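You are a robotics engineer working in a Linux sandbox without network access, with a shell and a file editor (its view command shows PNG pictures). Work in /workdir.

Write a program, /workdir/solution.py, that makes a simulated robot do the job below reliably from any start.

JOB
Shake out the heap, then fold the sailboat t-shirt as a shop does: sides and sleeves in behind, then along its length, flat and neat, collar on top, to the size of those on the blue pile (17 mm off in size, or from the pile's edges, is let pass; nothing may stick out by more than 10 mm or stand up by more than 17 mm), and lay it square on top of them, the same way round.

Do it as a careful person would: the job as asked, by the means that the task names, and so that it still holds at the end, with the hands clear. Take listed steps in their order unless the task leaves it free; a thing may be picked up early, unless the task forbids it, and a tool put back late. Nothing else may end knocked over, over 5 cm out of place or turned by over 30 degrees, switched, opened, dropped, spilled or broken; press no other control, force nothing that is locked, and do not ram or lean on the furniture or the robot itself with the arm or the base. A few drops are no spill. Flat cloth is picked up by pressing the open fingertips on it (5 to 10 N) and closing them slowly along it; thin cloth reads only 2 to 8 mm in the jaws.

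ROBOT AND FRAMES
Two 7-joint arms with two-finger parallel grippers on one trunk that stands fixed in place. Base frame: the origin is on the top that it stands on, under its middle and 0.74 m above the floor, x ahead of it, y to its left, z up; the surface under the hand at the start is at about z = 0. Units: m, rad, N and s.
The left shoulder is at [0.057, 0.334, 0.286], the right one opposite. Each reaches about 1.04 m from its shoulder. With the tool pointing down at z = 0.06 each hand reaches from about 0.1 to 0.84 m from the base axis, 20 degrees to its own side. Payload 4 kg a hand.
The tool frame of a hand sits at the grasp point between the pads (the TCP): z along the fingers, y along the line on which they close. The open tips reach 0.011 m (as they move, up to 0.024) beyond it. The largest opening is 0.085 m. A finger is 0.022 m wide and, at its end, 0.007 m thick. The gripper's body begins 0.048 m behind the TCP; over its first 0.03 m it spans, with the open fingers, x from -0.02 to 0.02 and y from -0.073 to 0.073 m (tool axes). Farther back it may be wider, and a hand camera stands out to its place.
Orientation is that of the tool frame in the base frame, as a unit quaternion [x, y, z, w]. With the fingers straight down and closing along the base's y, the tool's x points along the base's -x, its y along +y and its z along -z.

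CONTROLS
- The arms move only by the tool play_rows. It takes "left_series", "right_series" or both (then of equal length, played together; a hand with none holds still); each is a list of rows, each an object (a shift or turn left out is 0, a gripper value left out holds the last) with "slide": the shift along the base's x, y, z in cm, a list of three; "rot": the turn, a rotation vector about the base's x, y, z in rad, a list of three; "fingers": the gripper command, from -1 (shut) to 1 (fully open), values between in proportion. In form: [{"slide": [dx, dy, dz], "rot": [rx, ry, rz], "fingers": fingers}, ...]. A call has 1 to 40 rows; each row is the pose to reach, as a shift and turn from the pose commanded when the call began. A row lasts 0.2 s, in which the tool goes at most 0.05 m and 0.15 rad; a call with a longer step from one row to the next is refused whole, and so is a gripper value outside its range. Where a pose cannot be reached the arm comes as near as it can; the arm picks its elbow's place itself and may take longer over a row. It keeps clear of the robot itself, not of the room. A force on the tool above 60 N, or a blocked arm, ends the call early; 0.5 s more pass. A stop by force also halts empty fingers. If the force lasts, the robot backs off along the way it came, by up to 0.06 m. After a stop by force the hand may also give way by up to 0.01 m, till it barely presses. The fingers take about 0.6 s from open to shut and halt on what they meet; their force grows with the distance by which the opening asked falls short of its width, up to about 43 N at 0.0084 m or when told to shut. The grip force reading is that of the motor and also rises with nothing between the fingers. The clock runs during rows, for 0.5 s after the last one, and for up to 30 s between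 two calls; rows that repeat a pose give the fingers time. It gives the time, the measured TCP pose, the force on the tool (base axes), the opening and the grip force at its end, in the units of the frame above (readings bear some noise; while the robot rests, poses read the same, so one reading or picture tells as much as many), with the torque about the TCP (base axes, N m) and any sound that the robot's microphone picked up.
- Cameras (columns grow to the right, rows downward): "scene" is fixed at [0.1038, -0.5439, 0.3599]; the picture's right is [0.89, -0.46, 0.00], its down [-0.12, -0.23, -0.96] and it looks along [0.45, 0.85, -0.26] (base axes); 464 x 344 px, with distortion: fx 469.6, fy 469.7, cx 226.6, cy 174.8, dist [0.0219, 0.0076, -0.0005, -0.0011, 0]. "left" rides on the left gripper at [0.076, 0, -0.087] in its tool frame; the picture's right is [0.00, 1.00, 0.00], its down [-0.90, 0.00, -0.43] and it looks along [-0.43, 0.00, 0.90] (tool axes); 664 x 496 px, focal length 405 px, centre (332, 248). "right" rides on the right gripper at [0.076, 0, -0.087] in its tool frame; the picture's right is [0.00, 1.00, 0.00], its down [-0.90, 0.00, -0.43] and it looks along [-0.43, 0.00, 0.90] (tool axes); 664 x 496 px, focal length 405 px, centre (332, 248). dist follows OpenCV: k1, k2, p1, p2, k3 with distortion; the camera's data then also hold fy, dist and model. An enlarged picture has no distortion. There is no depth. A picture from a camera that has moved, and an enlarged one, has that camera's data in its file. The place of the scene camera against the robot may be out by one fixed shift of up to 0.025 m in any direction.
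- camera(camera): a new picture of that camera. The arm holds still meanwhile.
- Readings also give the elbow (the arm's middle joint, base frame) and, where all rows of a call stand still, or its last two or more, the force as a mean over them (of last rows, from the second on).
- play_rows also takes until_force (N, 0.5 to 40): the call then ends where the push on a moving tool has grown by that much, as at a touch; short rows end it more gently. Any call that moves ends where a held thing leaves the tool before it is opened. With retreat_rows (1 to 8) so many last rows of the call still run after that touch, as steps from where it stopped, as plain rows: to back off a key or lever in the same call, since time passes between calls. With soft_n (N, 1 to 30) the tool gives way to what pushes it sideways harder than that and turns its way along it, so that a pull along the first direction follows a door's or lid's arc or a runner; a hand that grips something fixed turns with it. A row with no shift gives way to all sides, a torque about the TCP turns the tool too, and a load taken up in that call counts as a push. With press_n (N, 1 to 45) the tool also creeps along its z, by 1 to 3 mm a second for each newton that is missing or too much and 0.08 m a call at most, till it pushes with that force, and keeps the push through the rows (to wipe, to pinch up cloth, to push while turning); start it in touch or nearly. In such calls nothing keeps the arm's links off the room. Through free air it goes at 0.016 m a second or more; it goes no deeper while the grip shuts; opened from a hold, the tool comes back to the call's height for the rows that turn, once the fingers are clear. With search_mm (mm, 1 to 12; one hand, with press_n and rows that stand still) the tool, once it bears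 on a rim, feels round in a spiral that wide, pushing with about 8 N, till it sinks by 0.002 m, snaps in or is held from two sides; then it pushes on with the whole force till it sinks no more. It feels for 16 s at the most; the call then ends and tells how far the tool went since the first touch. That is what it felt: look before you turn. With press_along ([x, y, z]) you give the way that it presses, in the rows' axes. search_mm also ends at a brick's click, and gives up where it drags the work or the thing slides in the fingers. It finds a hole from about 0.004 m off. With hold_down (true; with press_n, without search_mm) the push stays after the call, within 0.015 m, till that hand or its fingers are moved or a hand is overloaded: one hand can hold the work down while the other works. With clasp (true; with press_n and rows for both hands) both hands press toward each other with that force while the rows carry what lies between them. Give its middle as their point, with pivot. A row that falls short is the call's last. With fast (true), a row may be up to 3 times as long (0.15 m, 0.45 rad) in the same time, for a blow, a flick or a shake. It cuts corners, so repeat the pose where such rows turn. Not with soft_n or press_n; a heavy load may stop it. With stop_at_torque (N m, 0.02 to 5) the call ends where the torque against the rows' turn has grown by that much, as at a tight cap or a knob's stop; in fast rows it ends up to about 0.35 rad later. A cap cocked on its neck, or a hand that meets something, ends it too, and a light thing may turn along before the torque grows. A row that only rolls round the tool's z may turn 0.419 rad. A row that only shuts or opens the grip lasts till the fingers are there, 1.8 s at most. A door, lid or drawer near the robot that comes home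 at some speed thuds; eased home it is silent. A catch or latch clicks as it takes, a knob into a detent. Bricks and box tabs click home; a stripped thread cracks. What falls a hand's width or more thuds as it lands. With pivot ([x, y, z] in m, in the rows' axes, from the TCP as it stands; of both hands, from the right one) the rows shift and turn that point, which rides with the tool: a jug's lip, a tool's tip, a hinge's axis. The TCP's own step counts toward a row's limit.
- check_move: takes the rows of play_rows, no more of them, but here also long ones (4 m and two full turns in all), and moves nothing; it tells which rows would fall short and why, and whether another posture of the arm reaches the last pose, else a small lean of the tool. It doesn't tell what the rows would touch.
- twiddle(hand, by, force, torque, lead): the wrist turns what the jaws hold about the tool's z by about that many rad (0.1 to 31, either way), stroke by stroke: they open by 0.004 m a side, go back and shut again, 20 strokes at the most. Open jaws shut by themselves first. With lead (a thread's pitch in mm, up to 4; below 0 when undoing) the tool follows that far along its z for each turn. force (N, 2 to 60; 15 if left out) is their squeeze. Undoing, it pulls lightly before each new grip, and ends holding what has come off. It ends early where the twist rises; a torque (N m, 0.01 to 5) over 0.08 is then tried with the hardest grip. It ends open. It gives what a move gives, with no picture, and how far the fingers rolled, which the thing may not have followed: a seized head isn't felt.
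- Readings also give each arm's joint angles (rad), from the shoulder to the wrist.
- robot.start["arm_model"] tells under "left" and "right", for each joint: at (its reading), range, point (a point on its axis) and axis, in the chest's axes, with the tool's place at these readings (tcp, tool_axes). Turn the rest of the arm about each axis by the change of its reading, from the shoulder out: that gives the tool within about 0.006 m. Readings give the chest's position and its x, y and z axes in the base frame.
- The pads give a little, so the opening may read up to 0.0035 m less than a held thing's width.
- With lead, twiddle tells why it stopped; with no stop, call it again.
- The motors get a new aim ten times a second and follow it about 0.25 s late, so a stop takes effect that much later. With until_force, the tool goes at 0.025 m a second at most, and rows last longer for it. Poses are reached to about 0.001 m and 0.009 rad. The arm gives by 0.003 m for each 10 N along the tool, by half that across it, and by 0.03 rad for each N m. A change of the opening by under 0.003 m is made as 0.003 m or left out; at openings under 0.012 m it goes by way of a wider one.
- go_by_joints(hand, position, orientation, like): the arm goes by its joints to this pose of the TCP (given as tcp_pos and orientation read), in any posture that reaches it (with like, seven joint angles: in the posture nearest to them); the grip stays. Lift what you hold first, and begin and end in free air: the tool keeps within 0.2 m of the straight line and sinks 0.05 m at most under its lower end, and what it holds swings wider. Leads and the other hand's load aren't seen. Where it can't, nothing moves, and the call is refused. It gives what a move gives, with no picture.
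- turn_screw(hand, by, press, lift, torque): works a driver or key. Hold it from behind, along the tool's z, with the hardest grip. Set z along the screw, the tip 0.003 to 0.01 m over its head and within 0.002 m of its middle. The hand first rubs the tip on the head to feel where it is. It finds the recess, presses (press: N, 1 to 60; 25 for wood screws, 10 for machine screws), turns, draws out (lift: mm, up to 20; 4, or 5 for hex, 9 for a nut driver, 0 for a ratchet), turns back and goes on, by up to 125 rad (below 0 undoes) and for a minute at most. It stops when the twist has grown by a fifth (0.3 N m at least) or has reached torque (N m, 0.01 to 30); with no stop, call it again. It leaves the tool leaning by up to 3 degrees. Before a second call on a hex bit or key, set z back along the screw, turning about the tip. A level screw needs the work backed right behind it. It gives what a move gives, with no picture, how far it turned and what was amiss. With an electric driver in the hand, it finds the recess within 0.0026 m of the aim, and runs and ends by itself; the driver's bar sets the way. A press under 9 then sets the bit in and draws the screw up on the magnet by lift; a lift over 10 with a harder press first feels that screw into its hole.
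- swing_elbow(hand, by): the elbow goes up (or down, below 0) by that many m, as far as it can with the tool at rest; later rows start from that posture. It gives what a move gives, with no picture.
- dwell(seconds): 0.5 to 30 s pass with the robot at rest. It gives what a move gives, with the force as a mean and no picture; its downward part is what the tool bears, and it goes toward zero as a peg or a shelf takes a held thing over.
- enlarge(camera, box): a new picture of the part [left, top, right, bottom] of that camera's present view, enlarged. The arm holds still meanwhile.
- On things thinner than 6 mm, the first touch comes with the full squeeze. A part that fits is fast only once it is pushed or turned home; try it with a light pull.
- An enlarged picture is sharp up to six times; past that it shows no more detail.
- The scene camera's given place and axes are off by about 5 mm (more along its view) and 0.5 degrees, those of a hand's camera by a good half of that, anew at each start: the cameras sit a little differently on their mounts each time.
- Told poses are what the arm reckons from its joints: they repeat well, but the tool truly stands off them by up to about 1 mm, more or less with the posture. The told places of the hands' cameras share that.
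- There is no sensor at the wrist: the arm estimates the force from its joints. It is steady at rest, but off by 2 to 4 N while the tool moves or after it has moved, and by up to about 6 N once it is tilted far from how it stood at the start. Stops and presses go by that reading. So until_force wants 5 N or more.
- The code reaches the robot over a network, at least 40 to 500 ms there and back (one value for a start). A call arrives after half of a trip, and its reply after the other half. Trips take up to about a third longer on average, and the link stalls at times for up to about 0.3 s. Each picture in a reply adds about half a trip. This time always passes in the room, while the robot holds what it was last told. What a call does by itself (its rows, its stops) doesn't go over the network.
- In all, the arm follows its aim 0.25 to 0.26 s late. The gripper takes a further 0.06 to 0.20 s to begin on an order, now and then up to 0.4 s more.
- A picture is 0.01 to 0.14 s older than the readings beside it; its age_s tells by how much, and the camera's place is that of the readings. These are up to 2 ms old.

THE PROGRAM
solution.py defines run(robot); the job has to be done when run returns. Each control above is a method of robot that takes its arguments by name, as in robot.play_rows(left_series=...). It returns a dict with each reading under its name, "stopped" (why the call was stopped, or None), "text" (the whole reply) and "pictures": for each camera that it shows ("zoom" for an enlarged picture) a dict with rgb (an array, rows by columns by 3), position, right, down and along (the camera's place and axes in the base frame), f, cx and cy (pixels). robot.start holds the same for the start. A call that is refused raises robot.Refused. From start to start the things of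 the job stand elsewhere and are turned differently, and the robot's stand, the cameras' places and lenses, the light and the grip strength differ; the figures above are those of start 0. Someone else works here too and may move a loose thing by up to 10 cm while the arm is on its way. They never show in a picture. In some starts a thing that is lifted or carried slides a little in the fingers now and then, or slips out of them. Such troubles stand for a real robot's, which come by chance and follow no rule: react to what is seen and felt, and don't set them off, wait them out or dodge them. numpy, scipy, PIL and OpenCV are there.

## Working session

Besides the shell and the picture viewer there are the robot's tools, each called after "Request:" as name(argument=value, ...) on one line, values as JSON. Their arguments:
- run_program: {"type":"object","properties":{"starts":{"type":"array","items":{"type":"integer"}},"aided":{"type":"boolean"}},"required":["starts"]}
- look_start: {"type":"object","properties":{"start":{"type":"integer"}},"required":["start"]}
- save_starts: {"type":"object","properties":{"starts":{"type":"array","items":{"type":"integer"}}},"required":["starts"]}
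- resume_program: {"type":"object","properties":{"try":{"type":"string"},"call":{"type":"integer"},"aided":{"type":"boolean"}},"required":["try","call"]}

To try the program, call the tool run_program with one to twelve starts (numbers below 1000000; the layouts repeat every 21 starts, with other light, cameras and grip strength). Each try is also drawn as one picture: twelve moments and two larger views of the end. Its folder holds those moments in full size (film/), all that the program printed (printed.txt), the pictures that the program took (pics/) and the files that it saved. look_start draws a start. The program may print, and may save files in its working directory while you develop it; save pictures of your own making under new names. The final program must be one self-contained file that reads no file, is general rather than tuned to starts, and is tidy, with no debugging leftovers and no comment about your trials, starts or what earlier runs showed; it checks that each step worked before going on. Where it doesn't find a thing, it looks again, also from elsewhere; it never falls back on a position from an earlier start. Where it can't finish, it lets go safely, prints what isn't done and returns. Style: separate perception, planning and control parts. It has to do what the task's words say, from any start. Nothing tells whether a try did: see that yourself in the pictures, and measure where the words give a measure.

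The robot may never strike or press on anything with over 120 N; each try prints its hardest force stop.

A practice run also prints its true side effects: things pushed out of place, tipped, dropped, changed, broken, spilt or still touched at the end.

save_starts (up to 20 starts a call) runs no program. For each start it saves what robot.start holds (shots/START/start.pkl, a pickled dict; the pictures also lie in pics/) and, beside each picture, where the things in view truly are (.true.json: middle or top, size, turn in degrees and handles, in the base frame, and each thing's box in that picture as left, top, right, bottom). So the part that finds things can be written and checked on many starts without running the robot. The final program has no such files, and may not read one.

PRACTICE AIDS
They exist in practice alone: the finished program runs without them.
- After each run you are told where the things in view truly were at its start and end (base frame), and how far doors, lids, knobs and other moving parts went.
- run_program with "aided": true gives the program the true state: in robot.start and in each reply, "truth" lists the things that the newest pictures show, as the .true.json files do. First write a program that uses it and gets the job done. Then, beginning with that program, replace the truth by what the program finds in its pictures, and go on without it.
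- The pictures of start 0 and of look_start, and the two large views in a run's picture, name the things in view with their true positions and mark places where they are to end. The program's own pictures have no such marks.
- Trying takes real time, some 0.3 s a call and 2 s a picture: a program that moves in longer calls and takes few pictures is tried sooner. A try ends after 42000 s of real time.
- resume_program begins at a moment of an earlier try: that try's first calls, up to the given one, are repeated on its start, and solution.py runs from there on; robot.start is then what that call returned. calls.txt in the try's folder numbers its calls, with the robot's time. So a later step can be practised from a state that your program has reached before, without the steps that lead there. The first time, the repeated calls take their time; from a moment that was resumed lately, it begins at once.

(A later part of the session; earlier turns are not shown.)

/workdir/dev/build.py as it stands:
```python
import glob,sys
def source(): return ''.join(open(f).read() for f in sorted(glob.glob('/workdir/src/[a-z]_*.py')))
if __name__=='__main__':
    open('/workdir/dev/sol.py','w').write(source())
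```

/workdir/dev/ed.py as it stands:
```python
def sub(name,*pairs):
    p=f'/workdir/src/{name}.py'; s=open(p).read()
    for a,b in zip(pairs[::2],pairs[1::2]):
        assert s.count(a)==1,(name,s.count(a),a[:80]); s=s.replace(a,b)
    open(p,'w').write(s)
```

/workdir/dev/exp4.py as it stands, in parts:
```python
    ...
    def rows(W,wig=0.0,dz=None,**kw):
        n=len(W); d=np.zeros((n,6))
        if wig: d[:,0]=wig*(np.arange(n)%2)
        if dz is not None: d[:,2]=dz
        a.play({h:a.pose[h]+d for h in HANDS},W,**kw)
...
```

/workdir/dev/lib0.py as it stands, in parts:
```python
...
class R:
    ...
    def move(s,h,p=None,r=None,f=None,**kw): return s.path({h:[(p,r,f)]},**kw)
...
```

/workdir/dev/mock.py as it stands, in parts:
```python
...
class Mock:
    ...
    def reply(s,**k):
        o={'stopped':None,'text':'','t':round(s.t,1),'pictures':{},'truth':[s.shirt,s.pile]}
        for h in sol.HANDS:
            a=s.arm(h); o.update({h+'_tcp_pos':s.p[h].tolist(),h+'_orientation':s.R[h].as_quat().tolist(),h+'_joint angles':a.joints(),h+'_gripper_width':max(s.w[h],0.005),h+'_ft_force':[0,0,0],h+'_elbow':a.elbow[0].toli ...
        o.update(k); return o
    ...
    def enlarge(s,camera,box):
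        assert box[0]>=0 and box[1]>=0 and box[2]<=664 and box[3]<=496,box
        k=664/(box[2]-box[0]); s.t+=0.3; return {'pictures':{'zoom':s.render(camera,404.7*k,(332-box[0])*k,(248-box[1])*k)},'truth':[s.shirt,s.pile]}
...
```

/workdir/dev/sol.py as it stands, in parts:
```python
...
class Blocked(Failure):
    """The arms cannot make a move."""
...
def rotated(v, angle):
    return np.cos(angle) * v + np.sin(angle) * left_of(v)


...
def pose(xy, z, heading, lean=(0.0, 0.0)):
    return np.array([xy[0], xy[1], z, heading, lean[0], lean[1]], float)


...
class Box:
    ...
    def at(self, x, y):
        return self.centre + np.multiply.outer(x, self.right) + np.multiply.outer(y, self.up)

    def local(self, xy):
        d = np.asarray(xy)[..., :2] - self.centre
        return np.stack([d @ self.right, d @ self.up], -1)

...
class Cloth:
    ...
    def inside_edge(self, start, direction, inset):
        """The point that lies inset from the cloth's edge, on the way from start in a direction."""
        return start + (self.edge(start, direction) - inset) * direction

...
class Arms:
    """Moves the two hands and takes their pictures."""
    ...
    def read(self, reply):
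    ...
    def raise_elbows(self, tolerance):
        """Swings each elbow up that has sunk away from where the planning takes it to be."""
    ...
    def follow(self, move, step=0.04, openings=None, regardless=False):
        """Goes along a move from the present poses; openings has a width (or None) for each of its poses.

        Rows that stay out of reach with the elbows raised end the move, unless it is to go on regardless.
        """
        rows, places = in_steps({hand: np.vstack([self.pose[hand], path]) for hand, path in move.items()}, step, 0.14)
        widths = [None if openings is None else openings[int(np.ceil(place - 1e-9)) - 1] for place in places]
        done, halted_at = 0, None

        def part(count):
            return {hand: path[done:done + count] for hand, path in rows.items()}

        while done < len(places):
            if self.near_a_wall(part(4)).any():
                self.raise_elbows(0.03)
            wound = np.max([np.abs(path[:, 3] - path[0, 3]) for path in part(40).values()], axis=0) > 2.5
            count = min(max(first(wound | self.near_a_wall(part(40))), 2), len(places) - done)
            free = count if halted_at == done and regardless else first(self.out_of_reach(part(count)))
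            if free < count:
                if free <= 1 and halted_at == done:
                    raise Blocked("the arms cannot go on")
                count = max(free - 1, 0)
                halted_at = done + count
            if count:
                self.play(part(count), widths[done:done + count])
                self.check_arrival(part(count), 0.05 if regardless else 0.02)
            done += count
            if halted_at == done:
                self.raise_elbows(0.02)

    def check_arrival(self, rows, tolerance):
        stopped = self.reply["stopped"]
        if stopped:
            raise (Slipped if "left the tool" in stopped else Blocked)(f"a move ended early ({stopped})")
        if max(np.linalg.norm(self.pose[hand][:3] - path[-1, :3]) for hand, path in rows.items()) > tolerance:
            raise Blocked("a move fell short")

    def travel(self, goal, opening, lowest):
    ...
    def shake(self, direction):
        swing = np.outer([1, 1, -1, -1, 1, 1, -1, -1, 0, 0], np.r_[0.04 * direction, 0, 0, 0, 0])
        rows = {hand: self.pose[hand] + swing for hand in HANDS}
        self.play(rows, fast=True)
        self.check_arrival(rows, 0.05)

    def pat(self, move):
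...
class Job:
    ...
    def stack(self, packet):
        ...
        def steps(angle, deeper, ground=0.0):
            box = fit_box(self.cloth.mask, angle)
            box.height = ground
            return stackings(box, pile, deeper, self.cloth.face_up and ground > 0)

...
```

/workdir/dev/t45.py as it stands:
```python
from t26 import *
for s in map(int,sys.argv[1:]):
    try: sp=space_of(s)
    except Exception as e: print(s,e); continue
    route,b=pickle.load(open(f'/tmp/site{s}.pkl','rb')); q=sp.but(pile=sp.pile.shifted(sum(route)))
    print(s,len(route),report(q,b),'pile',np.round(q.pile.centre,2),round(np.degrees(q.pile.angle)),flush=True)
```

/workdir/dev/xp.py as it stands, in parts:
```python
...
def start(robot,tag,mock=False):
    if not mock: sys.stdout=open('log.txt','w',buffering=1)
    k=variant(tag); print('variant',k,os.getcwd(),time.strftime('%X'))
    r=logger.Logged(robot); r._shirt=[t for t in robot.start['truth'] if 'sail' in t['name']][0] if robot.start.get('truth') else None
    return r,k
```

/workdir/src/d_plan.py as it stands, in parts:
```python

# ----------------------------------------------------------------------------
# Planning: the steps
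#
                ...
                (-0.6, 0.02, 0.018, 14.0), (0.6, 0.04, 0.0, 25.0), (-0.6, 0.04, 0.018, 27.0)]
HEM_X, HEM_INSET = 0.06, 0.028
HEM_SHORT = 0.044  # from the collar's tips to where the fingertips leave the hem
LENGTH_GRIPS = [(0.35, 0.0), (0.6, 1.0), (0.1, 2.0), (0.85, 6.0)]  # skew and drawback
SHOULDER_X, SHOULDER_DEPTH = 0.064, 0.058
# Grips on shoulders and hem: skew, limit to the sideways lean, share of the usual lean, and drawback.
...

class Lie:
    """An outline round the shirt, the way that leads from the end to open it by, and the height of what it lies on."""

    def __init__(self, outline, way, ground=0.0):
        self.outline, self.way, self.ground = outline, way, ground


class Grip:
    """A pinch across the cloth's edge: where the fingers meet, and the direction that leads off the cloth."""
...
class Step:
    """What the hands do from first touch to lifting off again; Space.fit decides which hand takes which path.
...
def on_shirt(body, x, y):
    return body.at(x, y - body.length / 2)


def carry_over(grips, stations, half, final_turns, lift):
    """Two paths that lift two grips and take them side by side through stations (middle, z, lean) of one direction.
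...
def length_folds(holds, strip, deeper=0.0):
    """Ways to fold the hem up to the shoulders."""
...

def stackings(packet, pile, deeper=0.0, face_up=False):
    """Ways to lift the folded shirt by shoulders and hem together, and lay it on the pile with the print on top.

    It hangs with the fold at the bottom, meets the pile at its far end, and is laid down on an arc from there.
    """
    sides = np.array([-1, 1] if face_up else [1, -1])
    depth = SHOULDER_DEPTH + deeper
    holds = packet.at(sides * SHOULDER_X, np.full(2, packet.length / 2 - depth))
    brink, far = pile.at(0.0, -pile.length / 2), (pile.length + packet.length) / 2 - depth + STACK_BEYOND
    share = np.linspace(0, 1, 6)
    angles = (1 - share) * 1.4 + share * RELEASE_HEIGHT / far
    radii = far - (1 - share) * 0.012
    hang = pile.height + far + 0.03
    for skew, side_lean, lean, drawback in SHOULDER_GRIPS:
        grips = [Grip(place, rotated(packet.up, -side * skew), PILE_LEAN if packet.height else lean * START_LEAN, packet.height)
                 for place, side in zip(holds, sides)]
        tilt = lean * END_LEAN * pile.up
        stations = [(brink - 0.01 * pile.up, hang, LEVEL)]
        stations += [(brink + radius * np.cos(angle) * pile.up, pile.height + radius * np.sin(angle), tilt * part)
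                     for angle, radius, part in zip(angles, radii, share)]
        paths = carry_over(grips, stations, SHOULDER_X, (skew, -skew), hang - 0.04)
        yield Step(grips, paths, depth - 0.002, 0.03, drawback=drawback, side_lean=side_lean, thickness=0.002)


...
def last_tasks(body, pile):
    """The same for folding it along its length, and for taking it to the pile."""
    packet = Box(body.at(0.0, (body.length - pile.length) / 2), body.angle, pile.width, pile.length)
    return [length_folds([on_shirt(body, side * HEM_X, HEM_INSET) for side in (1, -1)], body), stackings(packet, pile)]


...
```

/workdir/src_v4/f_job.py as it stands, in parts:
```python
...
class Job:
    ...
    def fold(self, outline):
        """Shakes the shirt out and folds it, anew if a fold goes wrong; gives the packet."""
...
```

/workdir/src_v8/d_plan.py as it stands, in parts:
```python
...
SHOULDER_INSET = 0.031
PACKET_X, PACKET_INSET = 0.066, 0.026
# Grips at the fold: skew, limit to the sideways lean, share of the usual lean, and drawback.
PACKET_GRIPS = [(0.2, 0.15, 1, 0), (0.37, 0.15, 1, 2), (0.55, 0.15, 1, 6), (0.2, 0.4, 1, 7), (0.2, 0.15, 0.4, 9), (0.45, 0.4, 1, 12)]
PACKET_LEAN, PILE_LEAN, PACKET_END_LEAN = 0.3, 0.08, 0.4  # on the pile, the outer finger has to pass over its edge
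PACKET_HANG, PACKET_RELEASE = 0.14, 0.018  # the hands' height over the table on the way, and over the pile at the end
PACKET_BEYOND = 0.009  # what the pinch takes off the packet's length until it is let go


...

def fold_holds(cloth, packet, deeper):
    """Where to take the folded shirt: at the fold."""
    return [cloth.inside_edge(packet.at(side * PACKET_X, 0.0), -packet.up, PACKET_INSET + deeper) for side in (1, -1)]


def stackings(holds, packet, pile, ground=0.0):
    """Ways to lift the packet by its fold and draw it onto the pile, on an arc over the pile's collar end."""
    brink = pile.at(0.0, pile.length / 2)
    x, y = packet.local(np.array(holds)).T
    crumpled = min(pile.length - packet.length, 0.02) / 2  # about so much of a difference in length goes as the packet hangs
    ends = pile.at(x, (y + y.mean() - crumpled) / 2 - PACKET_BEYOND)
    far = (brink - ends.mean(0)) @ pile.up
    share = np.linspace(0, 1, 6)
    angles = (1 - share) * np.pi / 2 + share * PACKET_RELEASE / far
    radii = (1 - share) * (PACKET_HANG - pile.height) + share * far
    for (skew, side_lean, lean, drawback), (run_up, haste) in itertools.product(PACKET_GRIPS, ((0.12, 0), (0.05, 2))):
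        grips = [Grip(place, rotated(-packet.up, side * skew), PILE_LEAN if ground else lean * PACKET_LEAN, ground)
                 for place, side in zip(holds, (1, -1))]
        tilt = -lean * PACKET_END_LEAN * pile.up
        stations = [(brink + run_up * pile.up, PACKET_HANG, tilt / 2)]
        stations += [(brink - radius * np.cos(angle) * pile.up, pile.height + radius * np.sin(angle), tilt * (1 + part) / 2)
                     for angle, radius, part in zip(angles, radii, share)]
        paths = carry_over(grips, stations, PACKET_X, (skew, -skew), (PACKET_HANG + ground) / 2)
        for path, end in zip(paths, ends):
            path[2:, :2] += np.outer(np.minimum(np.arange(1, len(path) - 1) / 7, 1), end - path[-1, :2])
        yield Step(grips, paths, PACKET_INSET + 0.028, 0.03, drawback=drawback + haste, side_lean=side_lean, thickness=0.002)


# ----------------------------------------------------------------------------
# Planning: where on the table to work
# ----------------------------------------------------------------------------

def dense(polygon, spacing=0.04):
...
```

```bash
cd /workdir/dev; cp -r ../src ../src_v9; cat > /tmp/e2.py <<'E'
from ed import sub
s=open('/workdir/src/d_plan.py').read()
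a=s.index('def stackings('); b=s.index('# ----------------------------------------------------------------------------\n# Planning: where on the table')
new='''def fold_holds(cloth, packet, deeper):
    """Where to take the folded shirt: at the fold."""
    return [cloth.inside_edge(packet.at(side * PACKET_X, 0.0), -packet.up, PACKET_INSET + deeper) for side in (1, -1)]


def way_down(far):
    """How the hands lay the hanging packet on the pile: distances past its collar end, and heights over it."""
    share = np.linspace(0, 1, 6)
    angles = (1 - share) * np.pi / 2 + share * PACKET_RELEASE / far
    radii = (1 - share) * BRINK_HEIGHT + share * far
    return np.r_[BRINK_HEIGHT - PACKET_HANG, radii * np.cos(angles)], np.r_[PACKET_HANG, radii * np.sin(angles)]


def stackings(holds, packet, pile, face_up=False):
    """Ways to hang the packet from its fold and lay it on the pile, print upwards, from the pile's collar end on."""
    sides, holds = ((1, -1), holds) if face_up else ((-1, 1), holds[::-1])
    brink = pile.at(0.0, pile.length / 2)
    x, y = packet.local(np.array(holds)).T
    ends = pile.at(sides[0] * x, (y + y.mean()) / 2 - PACKET_BEYOND)
    distances, heights = way_down((brink - ends.mean(0)) @ pile.up)
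    for skew, side_lean, lean, drawback in PACKET_GRIPS:
        grips = [Grip(place, rotated(-packet.up, side * skew), PILE_LEAN if packet.height else lean * PACKET_LEAN, packet.height)
                 for place, side in zip(holds, sides)]
        tilts = np.outer(np.linspace(0.3, 1, len(heights)), -lean * PACKET_END_LEAN * pile.up)
        stations = list(zip(brink - np.outer(distances, pile.up), pile.height + heights, tilts))
        paths = carry_over(grips, stations, PACKET_X, (skew, -skew), PACKET_HANG)
        for path, end in zip(paths, ends):
            path[2:, :2] += np.outer(np.minimum(np.arange(1, len(path) - 1) / 7, 1), end - path[-1, :2])
        yield Step(grips, paths, PACKET_INSET + 0.028, 0.03, drawback=drawback, side_lean=side_lean, thickness=0.002)


'''
s=s[:a]+new+s[b:]
a=s.index('SHOULDER_X, SHOULDER_DEPTH'); b=s.index('\n\nclass Lie:')
s=s[:a]+'''PACKET_X, PACKET_INSET = 0.066, 0.026
# Grips at the fold: skew, limit to the sideways lean, share of the usual lean, and drawback.
PACKET_GRIPS = [(0.2, 0.15, 1, 0), (0.37, 0.15, 1, 2), (0.55, 0.15, 1, 6), (0.2, 0.4, 1, 7), (0.2, 0.15, 0.4, 9), (0.45, 0.4, 1, 12)]
PACKET_LEAN, PILE_LEAN, PACKET_END_LEAN = 0.3, 0.08, 0.4  # on the pile, the outer finger has to pass over its edge
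PACKET_HANG, BRINK_HEIGHT, PACKET_RELEASE = 0.21, 0.1, 0.018  # over the pile: on the way, at its collar end, and at last
PACKET_BEYOND = 0.009  # what the pinch takes off the packet's length until it is let go
'''+s[b:]
open('/workdir/src/d_plan.py','w').write(s)
sub('d_plan','HEM_X, HEM_INSET = 0.06, 0.028','HEM_X, HEM_INSET = 0.064, 0.028',
'''    return [length_folds([on_shirt(body, side * HEM_X, HEM_INSET) for side in (1, -1)], body), stackings(packet, pile)]''',
'''    return [length_folds([on_shirt(body, side * HEM_X, HEM_INSET) for side in (1, -1)], body),
            stackings([packet.at(side * PACKET_X, PACKET_INSET - pile.length / 2) for side in (1, -1)], packet, pile)]''')
sub('f_job','return stackings(box, pile, deeper, self.cloth.face_up and ground > 0)','return stackings(fold_holds(self.cloth, box, deeper), box, pile, self.cloth.face_up)')
sub('e_control','''        Rows that stay out of reach with the elbows raised end the move, unless it is to go on regardless.
''','''        Rows that stay out of reach with the elbows raised end the move, unless it is to go on regardless:
        then it is taken up again where a call has ended early.
''','''                self.check_arrival(part(count), 0.05 if regardless else 0.02)
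''','''                reached = done + self.rows_reached(part(count), 0.05 if regardless else 0.02)
                if reached < done + count:
                    if not regardless:
                        raise Blocked("a move fell short")
                    self.raise_elbows(0.02)
                    return self.follow({hand: path[reached:] for hand, path in rows.items()}, step, widths[reached:], True)
''','''    def check_arrival(self, rows, tolerance):
        stopped = self.reply["stopped"]''','''    def rows_reached(self, rows, tolerance):
        """How many of the rows just played the hands have got through."""
        stopped = self.reply["stopped"]''','''        if max(np.linalg.norm(self.pose[hand][:3] - path[-1, :3]) for hand, path in rows.items()) > tolerance:
            raise Blocked("a move fell short")
''','''        misses = np.max([np.linalg.norm(path[:, :3] - self.pose[hand][:3], axis=1) for hand, path in rows.items()], axis=0)
        if misses.min() > tolerance:
            raise Blocked("a move fell short")
        return len(misses) if misses[-1] < misses.min() + 0.01 else int(misses.argmin()) + 1
''','        self.check_arrival(rows, 0.05)\n','        self.rows_reached(rows, 0.05)\n')
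E
./py /tmp/e2.py && python build.py; cat > variants.py <<'E'
import numpy as np,re
class Enough(Exception): pass
V={469:dict(),              # L7
   473:dict(drag=0.04),     # L11
   474:dict(drag=0.07),     # L12
   480:dict(),              # L18
   479:dict(drag=0.04),     # L17
   465:dict(drag=0.07),     # L3
   470:dict(drag=0.04),     # L8
   475:dict(),              # L13
   495:dict(drag=0.04),     # L12
   501:dict(drag=0.07),     # L18
   463:dict(),              # L1
   468:dict(drag=0.07)}     # L6
def patch(sol,X,v):
    sol.FOLD_TRIES=1
    if v.get('drag'):
        def way_down(far):
            z=np.linspace(sol.PACKET_HANG,sol.PACKET_RELEASE,7); return far-(z-z[-1])*(1+v['drag']/(z[0]-z[-1])),z
        sol.way_down=way_down
    state={}
    def snap(a):
        c=a.robot.start['pictures']['scene']; p=np.r_[(a.pose['left'][:2]+a.pose['right'][:2])/2,0.5*a.pose['left'][2]+0.02]-c['position']
        u=np.array([p@c['right'],p@c['down']])/(p@c['along'])*c['f']+[c['cx'],c['cy']]; u=np.clip(u,[120,90],[343,253])
        a.robot.enlarge(camera='scene',box=[int(u[0]-120),int(u[1]-89),int(u[0]+120),int(u[1]+89)]); print('SNAP')
    carry=sol.Arms.carry
    def filmed(a,move,pace,shake=None):
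        if not state.get('film') or len(move.get('left',()))!=15: return carry(a,move,pace,shake)
        for lo,hi in ((0,9),(8,12),(11,15)):
            ok=carry(a,{h:p[lo:hi] for h,p in move.items()},pace); snap(a)
        return ok
    sol.Arms.carry=filmed
    keep=X.stack
    def stack(job,packet):
        state['film']=X.mock is None
        keep(job,packet)
    X.stack=stack
    ins=X.inspect
    def inspect(job): ins(job); raise Enough
    X.inspect=inspect
E
(./py t45.py 0 1 2 3 4 5 6 7 8 9 11 12 13 14 15 16 17 18 19 20 & ./py t16.py exp12 473; wait) 2>&1 | cut -c1-300; grep -v "^#" /tmp/mock473.txt | tail -12 | cut -c1-330
```

```text
0 2 [ 0.38 -0.09] 100 clear 25 48 6(d0 24,9,32) 29(d2 17,14,-1) 1(d0 45,38,128) 2(d2 44,24,128) 10(d2 21,20,20) pile [0.4  0.29] -75
1 0 [ 0.32 -0.11] 100 clear 24 -5 19(d0 12,3,20) 19(d6 14,22,0) 14(d4 18,17,196) 6(d5 32,31,80) 29(d12 15,16,12) pile [0.32 0.26] -86
2 1 [ 0.4 -0.1] 80 clear 25 77 8(d0 26,17,20) 2(d0 16,26,19) 2(d0 19,24,55) 1(d0 47,19,59) 16(d9 34,21,20) pile [0.42 0.29] 243
3 0 [ 0.48 -0.13] 90 clear 30 19 6(d0 8,22,30) 3(d0 22,46,15) 3(d2 34,20,178) 0(d0 45,29,126) 15(d9 27,19,17) pile [0.39 0.25] -76
4 2 [ 0.36 -0.09] 100 clear 27 34 7(d0 19,8,25) 11(d1 5,23,10) 1(d0 43,22,128) 6(d5 42,35,80) 11(d2 22,18,20) pile [0.4  0.29] -79
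5 2 [ 0.43 -0.16] 40 clear 13 -27 2(d0 21,24,37) 8(d0 20,31,18) 29(d14 9,31,37) 7(d0 6,19,114) 32(d2 -4,22,2) pile [0.23 0.04] 220
6 0 [ 0.31 -0.1 ] 90 clear 14 -23 25(d0 6,10,13) 30(d6 16,21,-3) 30(d16 11,23,95) 11(d7 26,20,112) 40(d2 0,15,-4) pile [0.26 0.27] 267
7 0 [ 0.42 -0.11] 0 clear 28 36 5(d0 19,20,57) 9(d6 21,26,28) 1(d0 42,54,22) 1(d0 48,54,20) 15(d6 18,16,19) pile [0.34 0.23] 248
8 0 [ 0.44 -0.13] 350 clear 38 0 7(d0 18,20,79) 5(d0 37,20,23) 0(d0 29,54,35) 2(d2 48,26,30) 35(d9 16,21,4) pile [0.49 0.21] -89
9 1 [ 0.47 -0.08] 100 clear 25 49 4(d0 22,18,23) 4(d0 15,20,20) 1(d0 51,25,128) 0(d0 52,39,126) 15(d9 30,22,21) pile [0.38 0.3 ] 266
11 0 [ 0.37 -0.11] 90 clear 26 20 9(d0 17,11,19) 9(d6 21,28,26) 4(d2 37,19,112) 6(d5 46,21,80) 12(d2 23,16,15) pile [0.31 0.26] -83
12 0 [ 0.48 -0.12] 90 clear 25 120 7(d0 6,18,32) 3(d0 30,22,13) 1(d0 44,20,80) 0(d0 50,28,78) 14(d9 33,20,21) pile [0.52 0.26] -84
13 0 [ 0.37 -0.11] 100 clear 18 44 10(d0 22,5,36) 11(d1 6,23,12) 2(d0 47,29,119) 6(d5 46,36,80) 14(d2 16,18,9) pile [0.29 0.25] -75
14 2 [ 0.35 -0.1 ] 90 clear 27 37 7(d0 25,12,34) 15(d6 0,35,19) 2(d0 41,20,78) 6(d5 38,16,80) 25(d2 6,19,18) pile [0.44 0.3 ] -62
15 1 [ 0.53 -0.1 ] 100 clear 30 84 7(d0 26,16,23) 4(d0 17,24,22) 1(d0 44,23,127) 0(d0 45,48,126) 16(d6 5,23,21) pile [0.42 0.26] -79
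16 2 [ 0.37 -0.2 ] 50 clear 4 7 3(d0 17,20,49) 26(d1 4,24,19) 9(d2 23,32,63) 3(d0 22,19,38) 12(d0 13,19,11) pile [0.36 0.18] 234
17 0 [0.42 0.14] 330 clear 36 15 2(d0 20,22,92) 4(d1 32,31,18) 1(d0 26,27,103) 6(d4 23,20,38) 5(d0 20,20,19) pile [ 0.57 -0.2 ] 187
18 0 [ 0.39 -0.11] 90 clear 33 78 7(d0 20,13,22) 3(d1 21,24,23) 1(d0 41,27,79) 2(d0 43,14,43) 14(d2 18,23,19) pile [0.44 0.27] 266
19 0 [ 0.39 -0.06] 40 clear 23 -28 5(d0 12,20,26) 6(d0 23,30,22) 3(d2 41,33,113) 9(d2 1,32,113) 75(d6 21,12,-9) pile [0.21 0.2 ] -54
20 2 [ 0.39 -0.16] 30 clear 26 -11 2(d0 19,20,41) 5(d1 29,20,13) 18(d14 19,20,34) 5(d2 25,25,60) 29(d0 0,22,11) pile [0.24 0.13] 234
473 t 223 worst -0.008 cpu 112.1 ROOM 0 [0. 0.] heap 280 73 SITE [ 0.39 -0.1 ] 1.7453292519943295 db 9.5 0.0 1.8 3.6 6.0 0 mock 0
HELD 5.0/10 5.0/10
DID True 133 15:55:09
PILE 141 [0.314 0.261] -1.449 0.1881 0.2279 0.042
SEEN 145 True 0.0386 False
PACKET [0.002 0.107] -0.0011912745572213446 0.18427486043089852 0.22248009143031897
PLAN 148 0 {'left': (array([ 0.463, -0.093,  0.004,  0.373,  0.249, -0.225]), array([ 0.368,  0.361,  0.06 , -0.079, -0.048,  0.397]), np.float64(0.59)), 'right': (array([ 0.322, -0.119,  0.004, -0.027, -0.064, -0.298]), array([ 0.237,  0.346,  0.06 ,  0.321, -0.048, -0.453]), np.float64(0.45))}
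JAWS 5.0/10 5.0/10
HELD 5.0/10 5.0/10
DID True 157 15:55:16
STACK 165 [-0.002 -0.001 -0.    -0.003] 0.039 0.0 []
ENOUGH
done 15:55:17
```

```bash
cd /workdir; cat solution.py; cat dev/variants.py; wc -l src/*.py dev/sol.py; ls runs | tail -15
```

```text
import sys,traceback; sys.path[:0]=['/workdir/dev']
import exp12
def run(robot):
    try: exp12.run(robot)
    except Exception: print(traceback.format_exc(),flush=True)
import numpy as np,re
class Enough(Exception): pass
V={469:dict(),              # L7
   473:dict(drag=0.04),     # L11
   474:dict(drag=0.07),     # L12
   480:dict(),              # L18
   479:dict(drag=0.04),     # L17
   465:dict(drag=0.07),     # L3
   470:dict(drag=0.04),     # L8
   475:dict(),              # L13
   495:dict(drag=0.04),     # L12
   501:dict(drag=0.07),     # L18
   463:dict(),              # L1
   468:dict(drag=0.07)}     # L6
def patch(sol,X,v):
    sol.FOLD_TRIES=1
    if v.get('drag'):
        def way_down(far):
            z=np.linspace(sol.PACKET_HANG,sol.PACKET_RELEASE,7); return far-(z-z[-1])*(1+v['drag']/(z[0]-z[-1])),z
        sol.way_down=way_down
    state={}
    def snap(a):
        c=a.robot.start['pictures']['scene']; p=np.r_[(a.pose['left'][:2]+a.pose['right'][:2])/2,0.5*a.pose['left'][2]+0.02]-c['position']
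        u=np.array([p@c['right'],p@c['down']])/(p@c['along'])*c['f']+[c['cx'],c['cy']]; u=np.clip(u,[120,90],[343,253])
        a.robot.enlarge(camera='scene',box=[int(u[0]-120),int(u[1]-89),int(u[0]+120),int(u[1]+89)]); print('SNAP')
    carry=sol.Arms.carry
    def filmed(a,move,pace,shake=None):
        if not state.get('film') or len(move.get('left',()))!=15: return carry(a,move,pace,shake)
        for lo,hi in ((0,9),(8,12),(11,15)):
            ok=carry(a,{h:p[lo:hi] for h,p in move.items()},pace); snap(a)
        return ok
    sol.Arms.carry=filmed
    keep=X.stack
    def stack(job,packet):
        state['film']=X.mock is None
        keep(job,packet)
    X.stack=stack
    ins=X.inspect
    def inspect(job): ins(job); raise Enough
    X.inspect=inspect
   148 src/a_base.py
   438 src/b_perception.py
   286 src/c_space.py
   449 src/d_plan.py
   312 src/e_control.py
   357 src/f_job.py
  1990 dev/sol.py
  3980 total
022_start418
022_start419
022_start426
023_start427
023_start428
023_start431
023_start432
023_start433
023_start437
023_start438
023_start442
023_start444
023_start447
023_start453
023_start459
```

Request:
run_program(starts=[469,473,474,480,479,465,470,475,495,501,463,468])

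```text
start 469: the program ran to its end; ended at 311 s after 173 calls; force stops 0; side effects: none; picture: runs/024_start469/film.png
truly, at the start (base frame, m): sailboat t-shirt middle [0.598, -0.029, 0.032], its own corners (two of the hem, then the upper outer ends) [[0.677, -0.038, 0.001], [0.605, -0.033, 0.001], [0.566, 0.077, 0.001], [0.64, -0.114, 0.001]], the middle of its top edge [0.52, 0.008, 0.005], 21% lying open; folded t-shirt middle [0.345, 0.228, 0.031], turned 158.0 degrees; folded t-shirt middle [0.35, 0.219, 0.01], turned 155.0 degrees
truly, at the end (base frame, m): sailboat t-shirt middle [0.352, 0.224, 0.051], its own corners (two of the hem, then the upper outer ends) [[0.443, 0.115, 0.013], [0.233, 0.186, 0.053], [0.248, 0.192, 0.052], [0.356, 0.179, 0.056]], the middle of its top edge [0.32, 0.11, 0.038], 33% lying open; folded t-shirt middle [0.346, 0.228, 0.031], turned 158.0 degrees; folded t-shirt middle [0.35, 0.219, 0.01], turned 155.0 degrees

start 473: the program ran to its end; ended at 413 s after 197 calls; force stops 0; side effects: none; picture: runs/024_start473/film.png
truly, at the start (base frame, m): sailboat t-shirt middle [0.464, -0.034, 0.032], its own corners (two of the hem, then the upper outer ends) [[0.544, -0.034, 0.001], [0.471, -0.038, 0.001], [0.421, 0.067, 0.001], [0.515, -0.114, 0.001]], the middle of its top edge [0.382, -0.007, 0.005], 21% lying open; folded t-shirt middle [0.314, 0.26, 0.031], turned -173.0 degrees; folded t-shirt middle [0.324, 0.249, 0.01], turned -175.0 degrees
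truly, at the end (base frame, m): sailboat t-shirt middle [0.316, 0.272, 0.055], its own corners (two of the hem, then the upper outer ends) [[0.425, 0.203, 0.033], [0.236, 0.211, 0.05], [0.326, 0.236, 0.055], [0.378, 0.225, 0.047]], the middle of its top edge [0.311, 0.148, 0.043], 32% lying open

start 474: the program ran to its end; ended at 284 s after 167 calls; force stops 0; side effects: none; picture: runs/024_start474/film.png
truly, at the start (base frame, m): sailboat t-shirt middle [0.646, -0.05, 0.032], its own corners (two of the hem, then the upper outer ends) [[0.725, -0.05, 0.001], [0.652, -0.054, 0.001], [0.601, 0.051, 0.001], [0.696, -0.13, 0.001]], the middle of its top edge [0.563, -0.023, 0.005], 21% lying open; folded t-shirt middle [0.521, 0.256, 0.031], turned -174.0 degrees; folded t-shirt middle [0.529, 0.244, 0.01], turned -177.0 degrees
truly, at the end (base frame, m): sailboat t-shirt middle [0.434, -0.012, 0.014], its own corners (two of the hem, then the upper outer ends) [[0.444, 0.087, 0.004], [0.402, 0.068, 0.009], [0.389, -0.021, 0.015], [0.451, 0.001, 0.017]], the middle of its top edge [0.441, 0.097, 0.002], 25% lying open; folded t-shirt middle [0.521, 0.256, 0.031], turned -174.0 degrees; folded t-shirt middle [0.529, 0.244, 0.01], turned -177.0 degrees

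start 480: the program ran to its end; ended at 335 s after 195 calls; force stops 0; side effects: none; picture: runs/024_start480/film.png
truly, at the start (base frame, m): sailboat t-shirt middle [0.62, -0.055, 0.032], its own corners (two of the hem, then the upper outer ends) [[0.699, -0.048, 0.001], [0.627, -0.059, 0.001], [0.567, 0.041, 0.001], [0.678, -0.13, 0.001]], the middle of its top edge [0.536, -0.036, 0.005], 21% lying open; folded t-shirt middle [0.437, 0.267, 0.031], turned 176.0 degrees; folded t-shirt middle [0.436, 0.257, 0.01], turned 173.0 degrees
truly, at the end (base frame, m): sailboat t-shirt middle [0.432, 0.279, 0.054], its own corners (two of the hem, then the upper outer ends) [[0.504, 0.191, 0.047], [0.345, 0.204, 0.046], [0.368, 0.252, 0.055], [0.43, 0.236, 0.053]], the middle of its top edge [0.419, 0.16, 0.043], 32% lying open; folded t-shirt middle [0.437, 0.267, 0.031], turned 176.0 degrees

start 479: the program ran to its end; ended at 355 s after 208 calls; force stops 0; side effects: none; picture: runs/024_start479/film.png
truly, at the start (base frame, m): sailboat t-shirt middle [0.275, -0.418, 0.032], its own corners (two of the hem, then the upper outer ends) [[0.276, -0.497, 0.001], [0.271, -0.424, 0.001], [0.375, -0.372, 0.001], [0.196, -0.47, 0.001]], the middle of its top edge [0.301, -0.335, 0.005], 21% lying open; folded t-shirt middle [0.571, -0.204, 0.031], turned 97.0 degrees; folded t-shirt middle [0.56, -0.213, 0.01], turned 94.0 degrees
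truly, at the end (base frame, m): sailboat t-shirt middle [0.576, -0.218, 0.051], its own corners (two of the hem, then the upper outer ends) [[0.528, -0.328, 0.002], [0.509, -0.181, 0.047], [0.534, -0.161, 0.056], [0.494, -0.317, 0.031]], the middle of its top edge [0.45, -0.199, 0.037], 34% lying open; folded t-shirt middle [0.572, -0.204, 0.031], turned 97.0 degrees; folded t-shirt middle [0.56, -0.213, 0.01], turned 94.0 degrees

start 465: the program ran to its end; ended at 293 s after 181 calls; force stops 0; side effects: none; picture: runs/024_start465/film.png
truly, at the start (base frame, m): sailboat t-shirt middle [0.602, -0.077, 0.032], its own corners (two of the hem, then the upper outer ends) [[0.681, -0.073, 0.001], [0.609, -0.081, 0.001], [0.552, 0.021, 0.001], [0.657, -0.154, 0.001]], the middle of its top edge [0.518, -0.055, 0.005], 21% lying open; folded t-shirt middle [0.394, 0.252, 0.031], turned -166.0 degrees; folded t-shirt middle [0.406, 0.242, 0.01], turned -169.0 degrees
truly, at the end (base frame, m): sailboat t-shirt middle [0.39, 0.265, 0.056], its own corners (two of the hem, then the upper outer ends) [[0.444, 0.203, 0.046], [0.338, 0.18, 0.046], [0.386, 0.218, 0.054], [0.426, 0.269, 0.063]], the middle of its top edge [0.411, 0.14, 0.043], 30% lying open; folded t-shirt middle [0.394, 0.252, 0.031], turned -166.0 degrees; folded t-shirt middle [0.406, 0.242, 0.01], turned -169.0 degrees

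start 470: the program ran to its end; ended at 342 s after 177 calls; force stops 0; side effects: tee pile was pushed out of place; picture: runs/024_start470/film.png
truly, at the start (base frame, m): sailboat t-shirt middle [0.635, -0.042, 0.032], its own corners (two of the hem, then the upper outer ends) [[0.71, -0.067, 0.001], [0.64, -0.047, 0.001], [0.626, 0.069, 0.001], [0.657, -0.133, 0.001]], the middle of its top edge [0.566, 0.011, 0.005], 21% lying open; folded t-shirt middle [0.487, 0.206, 0.031], turned -179.0 degrees; folded t-shirt middle [0.491, 0.196, 0.01], turned 178.0 degrees
truly, at the end (base frame, m): sailboat t-shirt middle [0.348, 0.209, 0.055], its own corners (two of the hem, then the upper outer ends) [[0.399, 0.125, 0.047], [0.243, 0.158, 0.023], [0.293, 0.181, 0.057], [0.395, 0.178, 0.056]], the middle of its top edge [0.347, 0.083, 0.041], 32% lying open; folded t-shirt middle [0.341, 0.2, 0.031], turned -178.0 degrees

start 475: the program ran to its end; ended at 344 s after 212 calls; force stops 0; side effects: none; picture: runs/024_start475/film.png
truly, at the start (base frame, m): sailboat t-shirt middle [0.507, -0.057, 0.032], its own corners (two of the hem, then the upper outer ends) [[0.586, -0.067, 0.001], [0.513, -0.061, 0.001], [0.478, 0.05, 0.001], [0.546, -0.143, 0.001]], the middle of its top edge [0.429, -0.018, 0.005], 21% lying open; folded t-shirt middle [0.292, 0.247, 0.031], turned -165.0 degrees; folded t-shirt middle [0.304, 0.237, 0.01], turned -168.0 degrees
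truly, at the end (base frame, m): sailboat t-shirt middle [0.282, 0.249, 0.055], its own corners (two of the hem, then the upper outer ends) [[0.353, 0.193, 0.049], [0.236, 0.162, 0.047], [0.282, 0.227, 0.062], [0.337, 0.243, 0.058]], the middle of its top edge [0.304, 0.126, 0.031], 31% lying open; folded t-shirt middle [0.292, 0.247, 0.031], turned -165.0 degrees; folded t-shirt middle [0.304, 0.237, 0.01], turned -168.0 degrees

start 495: the program ran to its end; ended at 252 s after 151 calls; force stops 0; side effects: none; picture: runs/024_start495/film.png
truly, at the start (base frame, m): sailboat t-shirt middle [0.646, -0.05, 0.032], its own corners (two of the hem, then the upper outer ends) [[0.725, -0.05, 0.001], [0.652, -0.054, 0.001], [0.601, 0.051, 0.001], [0.696, -0.13, 0.001]], the middle of its top edge [0.563, -0.023, 0.005], 21% lying open; folded t-shirt middle [0.521, 0.256, 0.031], turned -174.0 degrees; folded t-shirt middle [0.529, 0.244, 0.01], turned -177.0 degrees
truly, at the end (base frame, m): sailboat t-shirt middle [0.456, -0.107, 0.008], its own corners (two of the hem, then the upper outer ends) [[0.479, -0.327, 0.025], [0.423, -0.321, 0.012], [0.426, -0.019, 0.017], [0.483, -0.016, 0.02]], the middle of its top edge [0.449, 0.089, 0.002], 50% lying open

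start 501: the program ran to its end; ended at 368 s after 174 calls; force stops 0; side effects: none; picture: runs/024_start501/film.png
truly, at the start (base frame, m): sailboat t-shirt middle [0.62, -0.055, 0.032], its own corners (two of the hem, then the upper outer ends) [[0.699, -0.048, 0.001], [0.627, -0.059, 0.001], [0.567, 0.041, 0.001], [0.678, -0.13, 0.001]], the middle of its top edge [0.536, -0.036, 0.005], 21% lying open; folded t-shirt middle [0.437, 0.267, 0.031], turned 176.0 degrees; folded t-shirt middle [0.436, 0.257, 0.01], turned 173.0 degrees
truly, at the end (base frame, m): sailboat t-shirt middle [0.441, 0.278, 0.054], its own corners (two of the hem, then the upper outer ends) [[0.515, 0.196, 0.05], [0.363, 0.183, 0.047], [0.38, 0.234, 0.055], [0.496, 0.284, 0.052]], the middle of its top edge [0.44, 0.159, 0.043], 30% lying open

start 463: the program ran to its end; ended at 237 s after 137 calls; force stops 0; side effects: none; picture: runs/024_start463/film.png
truly, at the start (base frame, m): sailboat t-shirt middle [0.372, -0.062, 0.032], its own corners (two of the hem, then the upper outer ends) [[0.451, -0.067, 0.001], [0.378, -0.066, 0.001], [0.335, 0.042, 0.001], [0.417, -0.145, 0.001]], the middle of its top edge [0.292, -0.029, 0.005], 21% lying open; folded t-shirt middle [0.321, 0.262, 0.031], turned -176.0 degrees; folded t-shirt middle [0.328, 0.25, 0.01], turned -179.0 degrees
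truly, at the end (base frame, m): sailboat t-shirt middle [0.308, -0.098, 0.005], its own corners (two of the hem, then the upper outer ends) [[0.458, -0.328, 0.005], [0.146, -0.306, 0.002], [0.129, -0.019, 0.001], [0.471, -0.013, 0.008]], the middle of its top edge [0.309, 0.099, 0.002], 93% lying open; folded t-shirt middle [0.321, 0.262, 0.031], turned -176.0 degrees; folded t-shirt middle [0.328, 0.25, 0.01], turned -179.0 degrees

start 468: the program ran to its end; ended at 298 s after 184 calls; force stops 0; side effects: none; picture: runs/024_start468/film.png
truly, at the start (base frame, m): sailboat t-shirt middle [0.361, -0.025, 0.032], its own corners (two of the hem, then the upper outer ends) [[0.441, -0.026, 0.001], [0.368, -0.029, 0.001], [0.319, 0.077, 0.001], [0.411, -0.106, 0.001]], the middle of its top edge [0.279, 0.003, 0.005], 20% lying open; folded t-shirt middle [0.257, 0.268, 0.031], turned 177.0 degrees; folded t-shirt middle [0.257, 0.258, 0.01], turned 174.0 degrees
truly, at the end (base frame, m): sailboat t-shirt middle [0.243, 0.277, 0.055], its own corners (two of the hem, then the upper outer ends) [[0.272, 0.201, 0.059], [0.165, 0.203, 0.045], [0.209, 0.23, 0.052], [0.307, 0.216, 0.054]], the middle of its top edge [0.228, 0.163, 0.043], 29% lying open; folded t-shirt middle [0.257, 0.268, 0.031], turned 177.0 degrees; folded t-shirt middle [0.257, 0.258, 0.01], turned 174.0 degrees
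```

```bash
cd /workdir/dev; cat sum.sh; cat v16.py; bash sum.sh 024 469 473 474 480 479 465 470 475 495 501 463 468 2>&1 | cut -c1-220 | head -150
```

```text
b=$1; shift
for s in "$@"; do f=/workdir/runs/${b}_start$s/log.txt; echo "== $s L$((s%21)) $(grep -h '^Not done\|Error' $f | cut -c1-170 | head -2 | tr '\n' ' ')"; grep -h "^DID\|^JAWS\|^FLAT" $f | sed 's/^DID \(.\)[a-z]* \([0-9]*\).*/\1\2 |/; s/^FLAT \(.\).*/flat=\1/; s/^JAWS//; s/\/[0-9]*//g' | tr '\n' ' '; echo; grep -h "^PACKET\|^STACK" $f | sed -E 's/([0-9]\.[0-9]{3})[0-9]+/\1/g; s/ \[.it.*//' | cut -c1-80 | tr '\n' ' '; echo; done
import sys
from runview import *
b=sys.argv[1]; rows=[[],[],[],[]]
def frame(r):
    body=r.body
    for s in r.g('SLID')[:1]: w=nums(s[2]); body=Box(body.at(w[1],w[2]),body.angle+w[3],0,0)
    v=nums(r.g('STRIP')[0][2]); return Box(body.at(v[0],v[1]),body.angle+v[2],v[3],v[4])
def planned(r,after,im,box,hx,hy,res,end=False,half=0.027):
    pl=[x for x in r.g('PLAN') if x[1]>=after]
    if not pl: return ''
    v=[nums(t) for t in re.findall(r'array\(\[([^\]]*)\]',pl[0][2])]
    for p,c in zip(v[1::2] if end else v[::2],((0,0,255),(0,255,0))):
        q=box.local(np.array(p[:2])); P=lambda a:(int((a[0]+hx)/res),int((hy-a[1])/res))
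        d=box.local(box.centre+along(p[3]+np.pi/2))*(0.003 if end else half); cv2.line(im,P(q-d),P(q+d),c,1); cv2.circle(im,P(q+d),3,c,1); cv2.circle(im,P(q-d),3,c,1)
    return ([x for x in r.g('JAWS') if x[1]>=after]+[(0,0,'')])[0][2][5:]
res=0.0008 if len(sys.argv)<=6 else 0.00105; hx,hy=0.125,0.145
for s in sys.argv[2:]:
    r=Run(f'{b}_start{s}'); st=frame(r); e=r.g('STRIP')[0]; n=r.g('PACKET')[0][1]
    box=Box(st.at(0,0.1),st.angle,0,0); im=pic(r.at('STRIP')[0],box,hx,hy,res,0.008); t=planned(r,e[1],im,box,hx,hy,res,True); rows[0].append(label(im,f'{s} {t}'))
    im=pic(r.at('PACKET')[0],box,hx,hy,res,0.012); t=planned(r,n,im,box,hx,hy,res); rows[1].append(label(im,t))
    for row,k in ((2,0),(3,-1)):
        if r.g('STACK'):
            p=nums([x for x in r.g('PILE') if x[1]<r.g('STACK')[0][1]][-1][2]); pile=Box(p[1:3],p[3],0,0)
            im=mark(pic(r.at('STACK',k,2)[0],pile,hx,hy,res,0.059),hx,hy,res,0.0945,-0.1145,0.1145)
            if k==0: planned(r,n,im,pile,hx,hy,res,True)
            rows[row].append(im)
        else: rows[row].append(rows[1][-1]*0)
cv2.imwrite('/workdir/view/a.png',np.vstack([np.hstack(x) for x in rows]))
== 469 L7 
 4.7 5.8 T50 |  3.2 4.7 T72 | flat=T  3.2 2.9 T89 |  2.5 2.9 T106 |  2.2 4.3 T126 |  4.7 3.6 T161 | 
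PACKET [0.016 0.11 ] -0.011 0.184 0.227 STACK 172 [ 0.02   0.015 -0.008  0.002] 0.061 0.014 
== 473 L11 
 2.7 8.0 T55 |  3.0 3.4 T76 | flat=T  2.3 2.3 T93 | T108 |  2.3 2.7 T125 |  1.5 4.2 T150 |  5.3 6.1 T188 | 
PACKET [-0.001  0.115] 0.028 0.186 0.231 STACK 196 [ 0.01   0.014 -0.     0.009] 0.07 0.013 
== 474 L12 Not done: no free way for the arms was found. 
 5.5 6.7 T55 |  6.5 7.3 T79 | flat=T  4.7 3.5 T95 |  7.5 2.7 T113 |  3.5 4.0 T147 | 
PACKET [ 0. -0.] 7.993e-15 0.176 0.446 
== 480 L18 
 3.2 6.8 T49 |  2.9 3.2 T69 | flat=T  3.2 2.9 T87 |  3.2 2.5 T104 |  2.9 3.2 T142 |  6.1 4.0 T182 | 
PACKET [0.002 0.117] 0.003 0.187 0.228 STACK 194 [ 0.018  0.008 -0.     0.004] 0.071 0.012 
== 479 L17 
 4.7 6.8 T64 |  4.3 2.8 T83 | flat=T  2.8 4.3 T99 |  2.5 2.5 T122 |  3.1 4.3 T143 |  6.8 3.7 T193 | 
PACKET [0.003 0.113] 0.012 0.186 0.231 STACK 207 [ 0.005  0.027  0.009 -0.003] 0.057 0.012 
== 465 L3 
 4.8 5.2 T55 |  2.0 6.0 T74 | flat=T  3.6 2.9 T91 |  2.3 2.3 T109 |  3.2 3.2 T138 |  5.2 6.4 T172 | 
PACKET [-0.003  0.125] -0.021 0.180 0.231 STACK 180 [ 0.012 -0.013  0.009 -0.   ] 0.065 0.015 [] 
== 470 L8 
 6.9 4.3 T61 |  3.3 2.6 T80 | flat=T  2.6 4.0 T97 |  2.6 2.6 T114 |  2.6 2.0 T133 |  7.9 7.3 T167 | 
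PACKET [0.    0.115] -0.016 0.186 0.234 STACK 176 [0.007 0.011 0.008 0.001] 0.063 0.009 
== 475 L13 
 6.8 7.2 T52 |  5.5 3.2 T76 | flat=T  2.5 2.1 T94 |  4.0 0.0 F110 |  3.2 0.0 F125 |  3.6 2.1 T142 |  3.6 2.9 T171 |  6.8 8.4 T203 | 
PACKET [0.002 0.122] -0.044 0.190 0.232 STACK 211 [ 0.015 -0.003  0.01  -0.003] 0.063 0.016 [] 
== 495 L12 Not done: no free way for the arms was found. 
 5.0 4.7 T46 |  2.5 2.9 T65 | flat=T  2.5 2.5 T81 |  1.4 2.2 T98 |  0.0 6.1 F131 | 
PACKET [0. 0.] 8.881e-16 0.186 0.450 
== 501 L18 
 4.3 7.6 T49 |  2.5 5.8 T71 | flat=T  4.0 2.5 T87 |  2.9 2.9 T104 |  5.0 3.6 T126 |  5.8 8.3 T164 | 
PACKET [-0.003  0.115] 0.013 0.183 0.223 STACK 173 [0.003 0.008 0.003 0.003] 0.061 0.01 [] 
== 463 L1 Not done: the arms cannot make the move. 
 6.1 6.8 T51 |  2.5 3.2 T78 | flat=T 

== 468 L6 
 4.4 6.4 T53 |  3.2 3.2 T73 | flat=T  3.2 3.2 T100 |  3.6 2.4 T121 |  2.4 3.6 T138 |  5.6 6.0 T174 | 
PACKET [-0.015  0.118] -0.028 0.192 0.226 STACK 183 [ 0.019 -0.01   0.005  0.004] 0.072 0.011 
```

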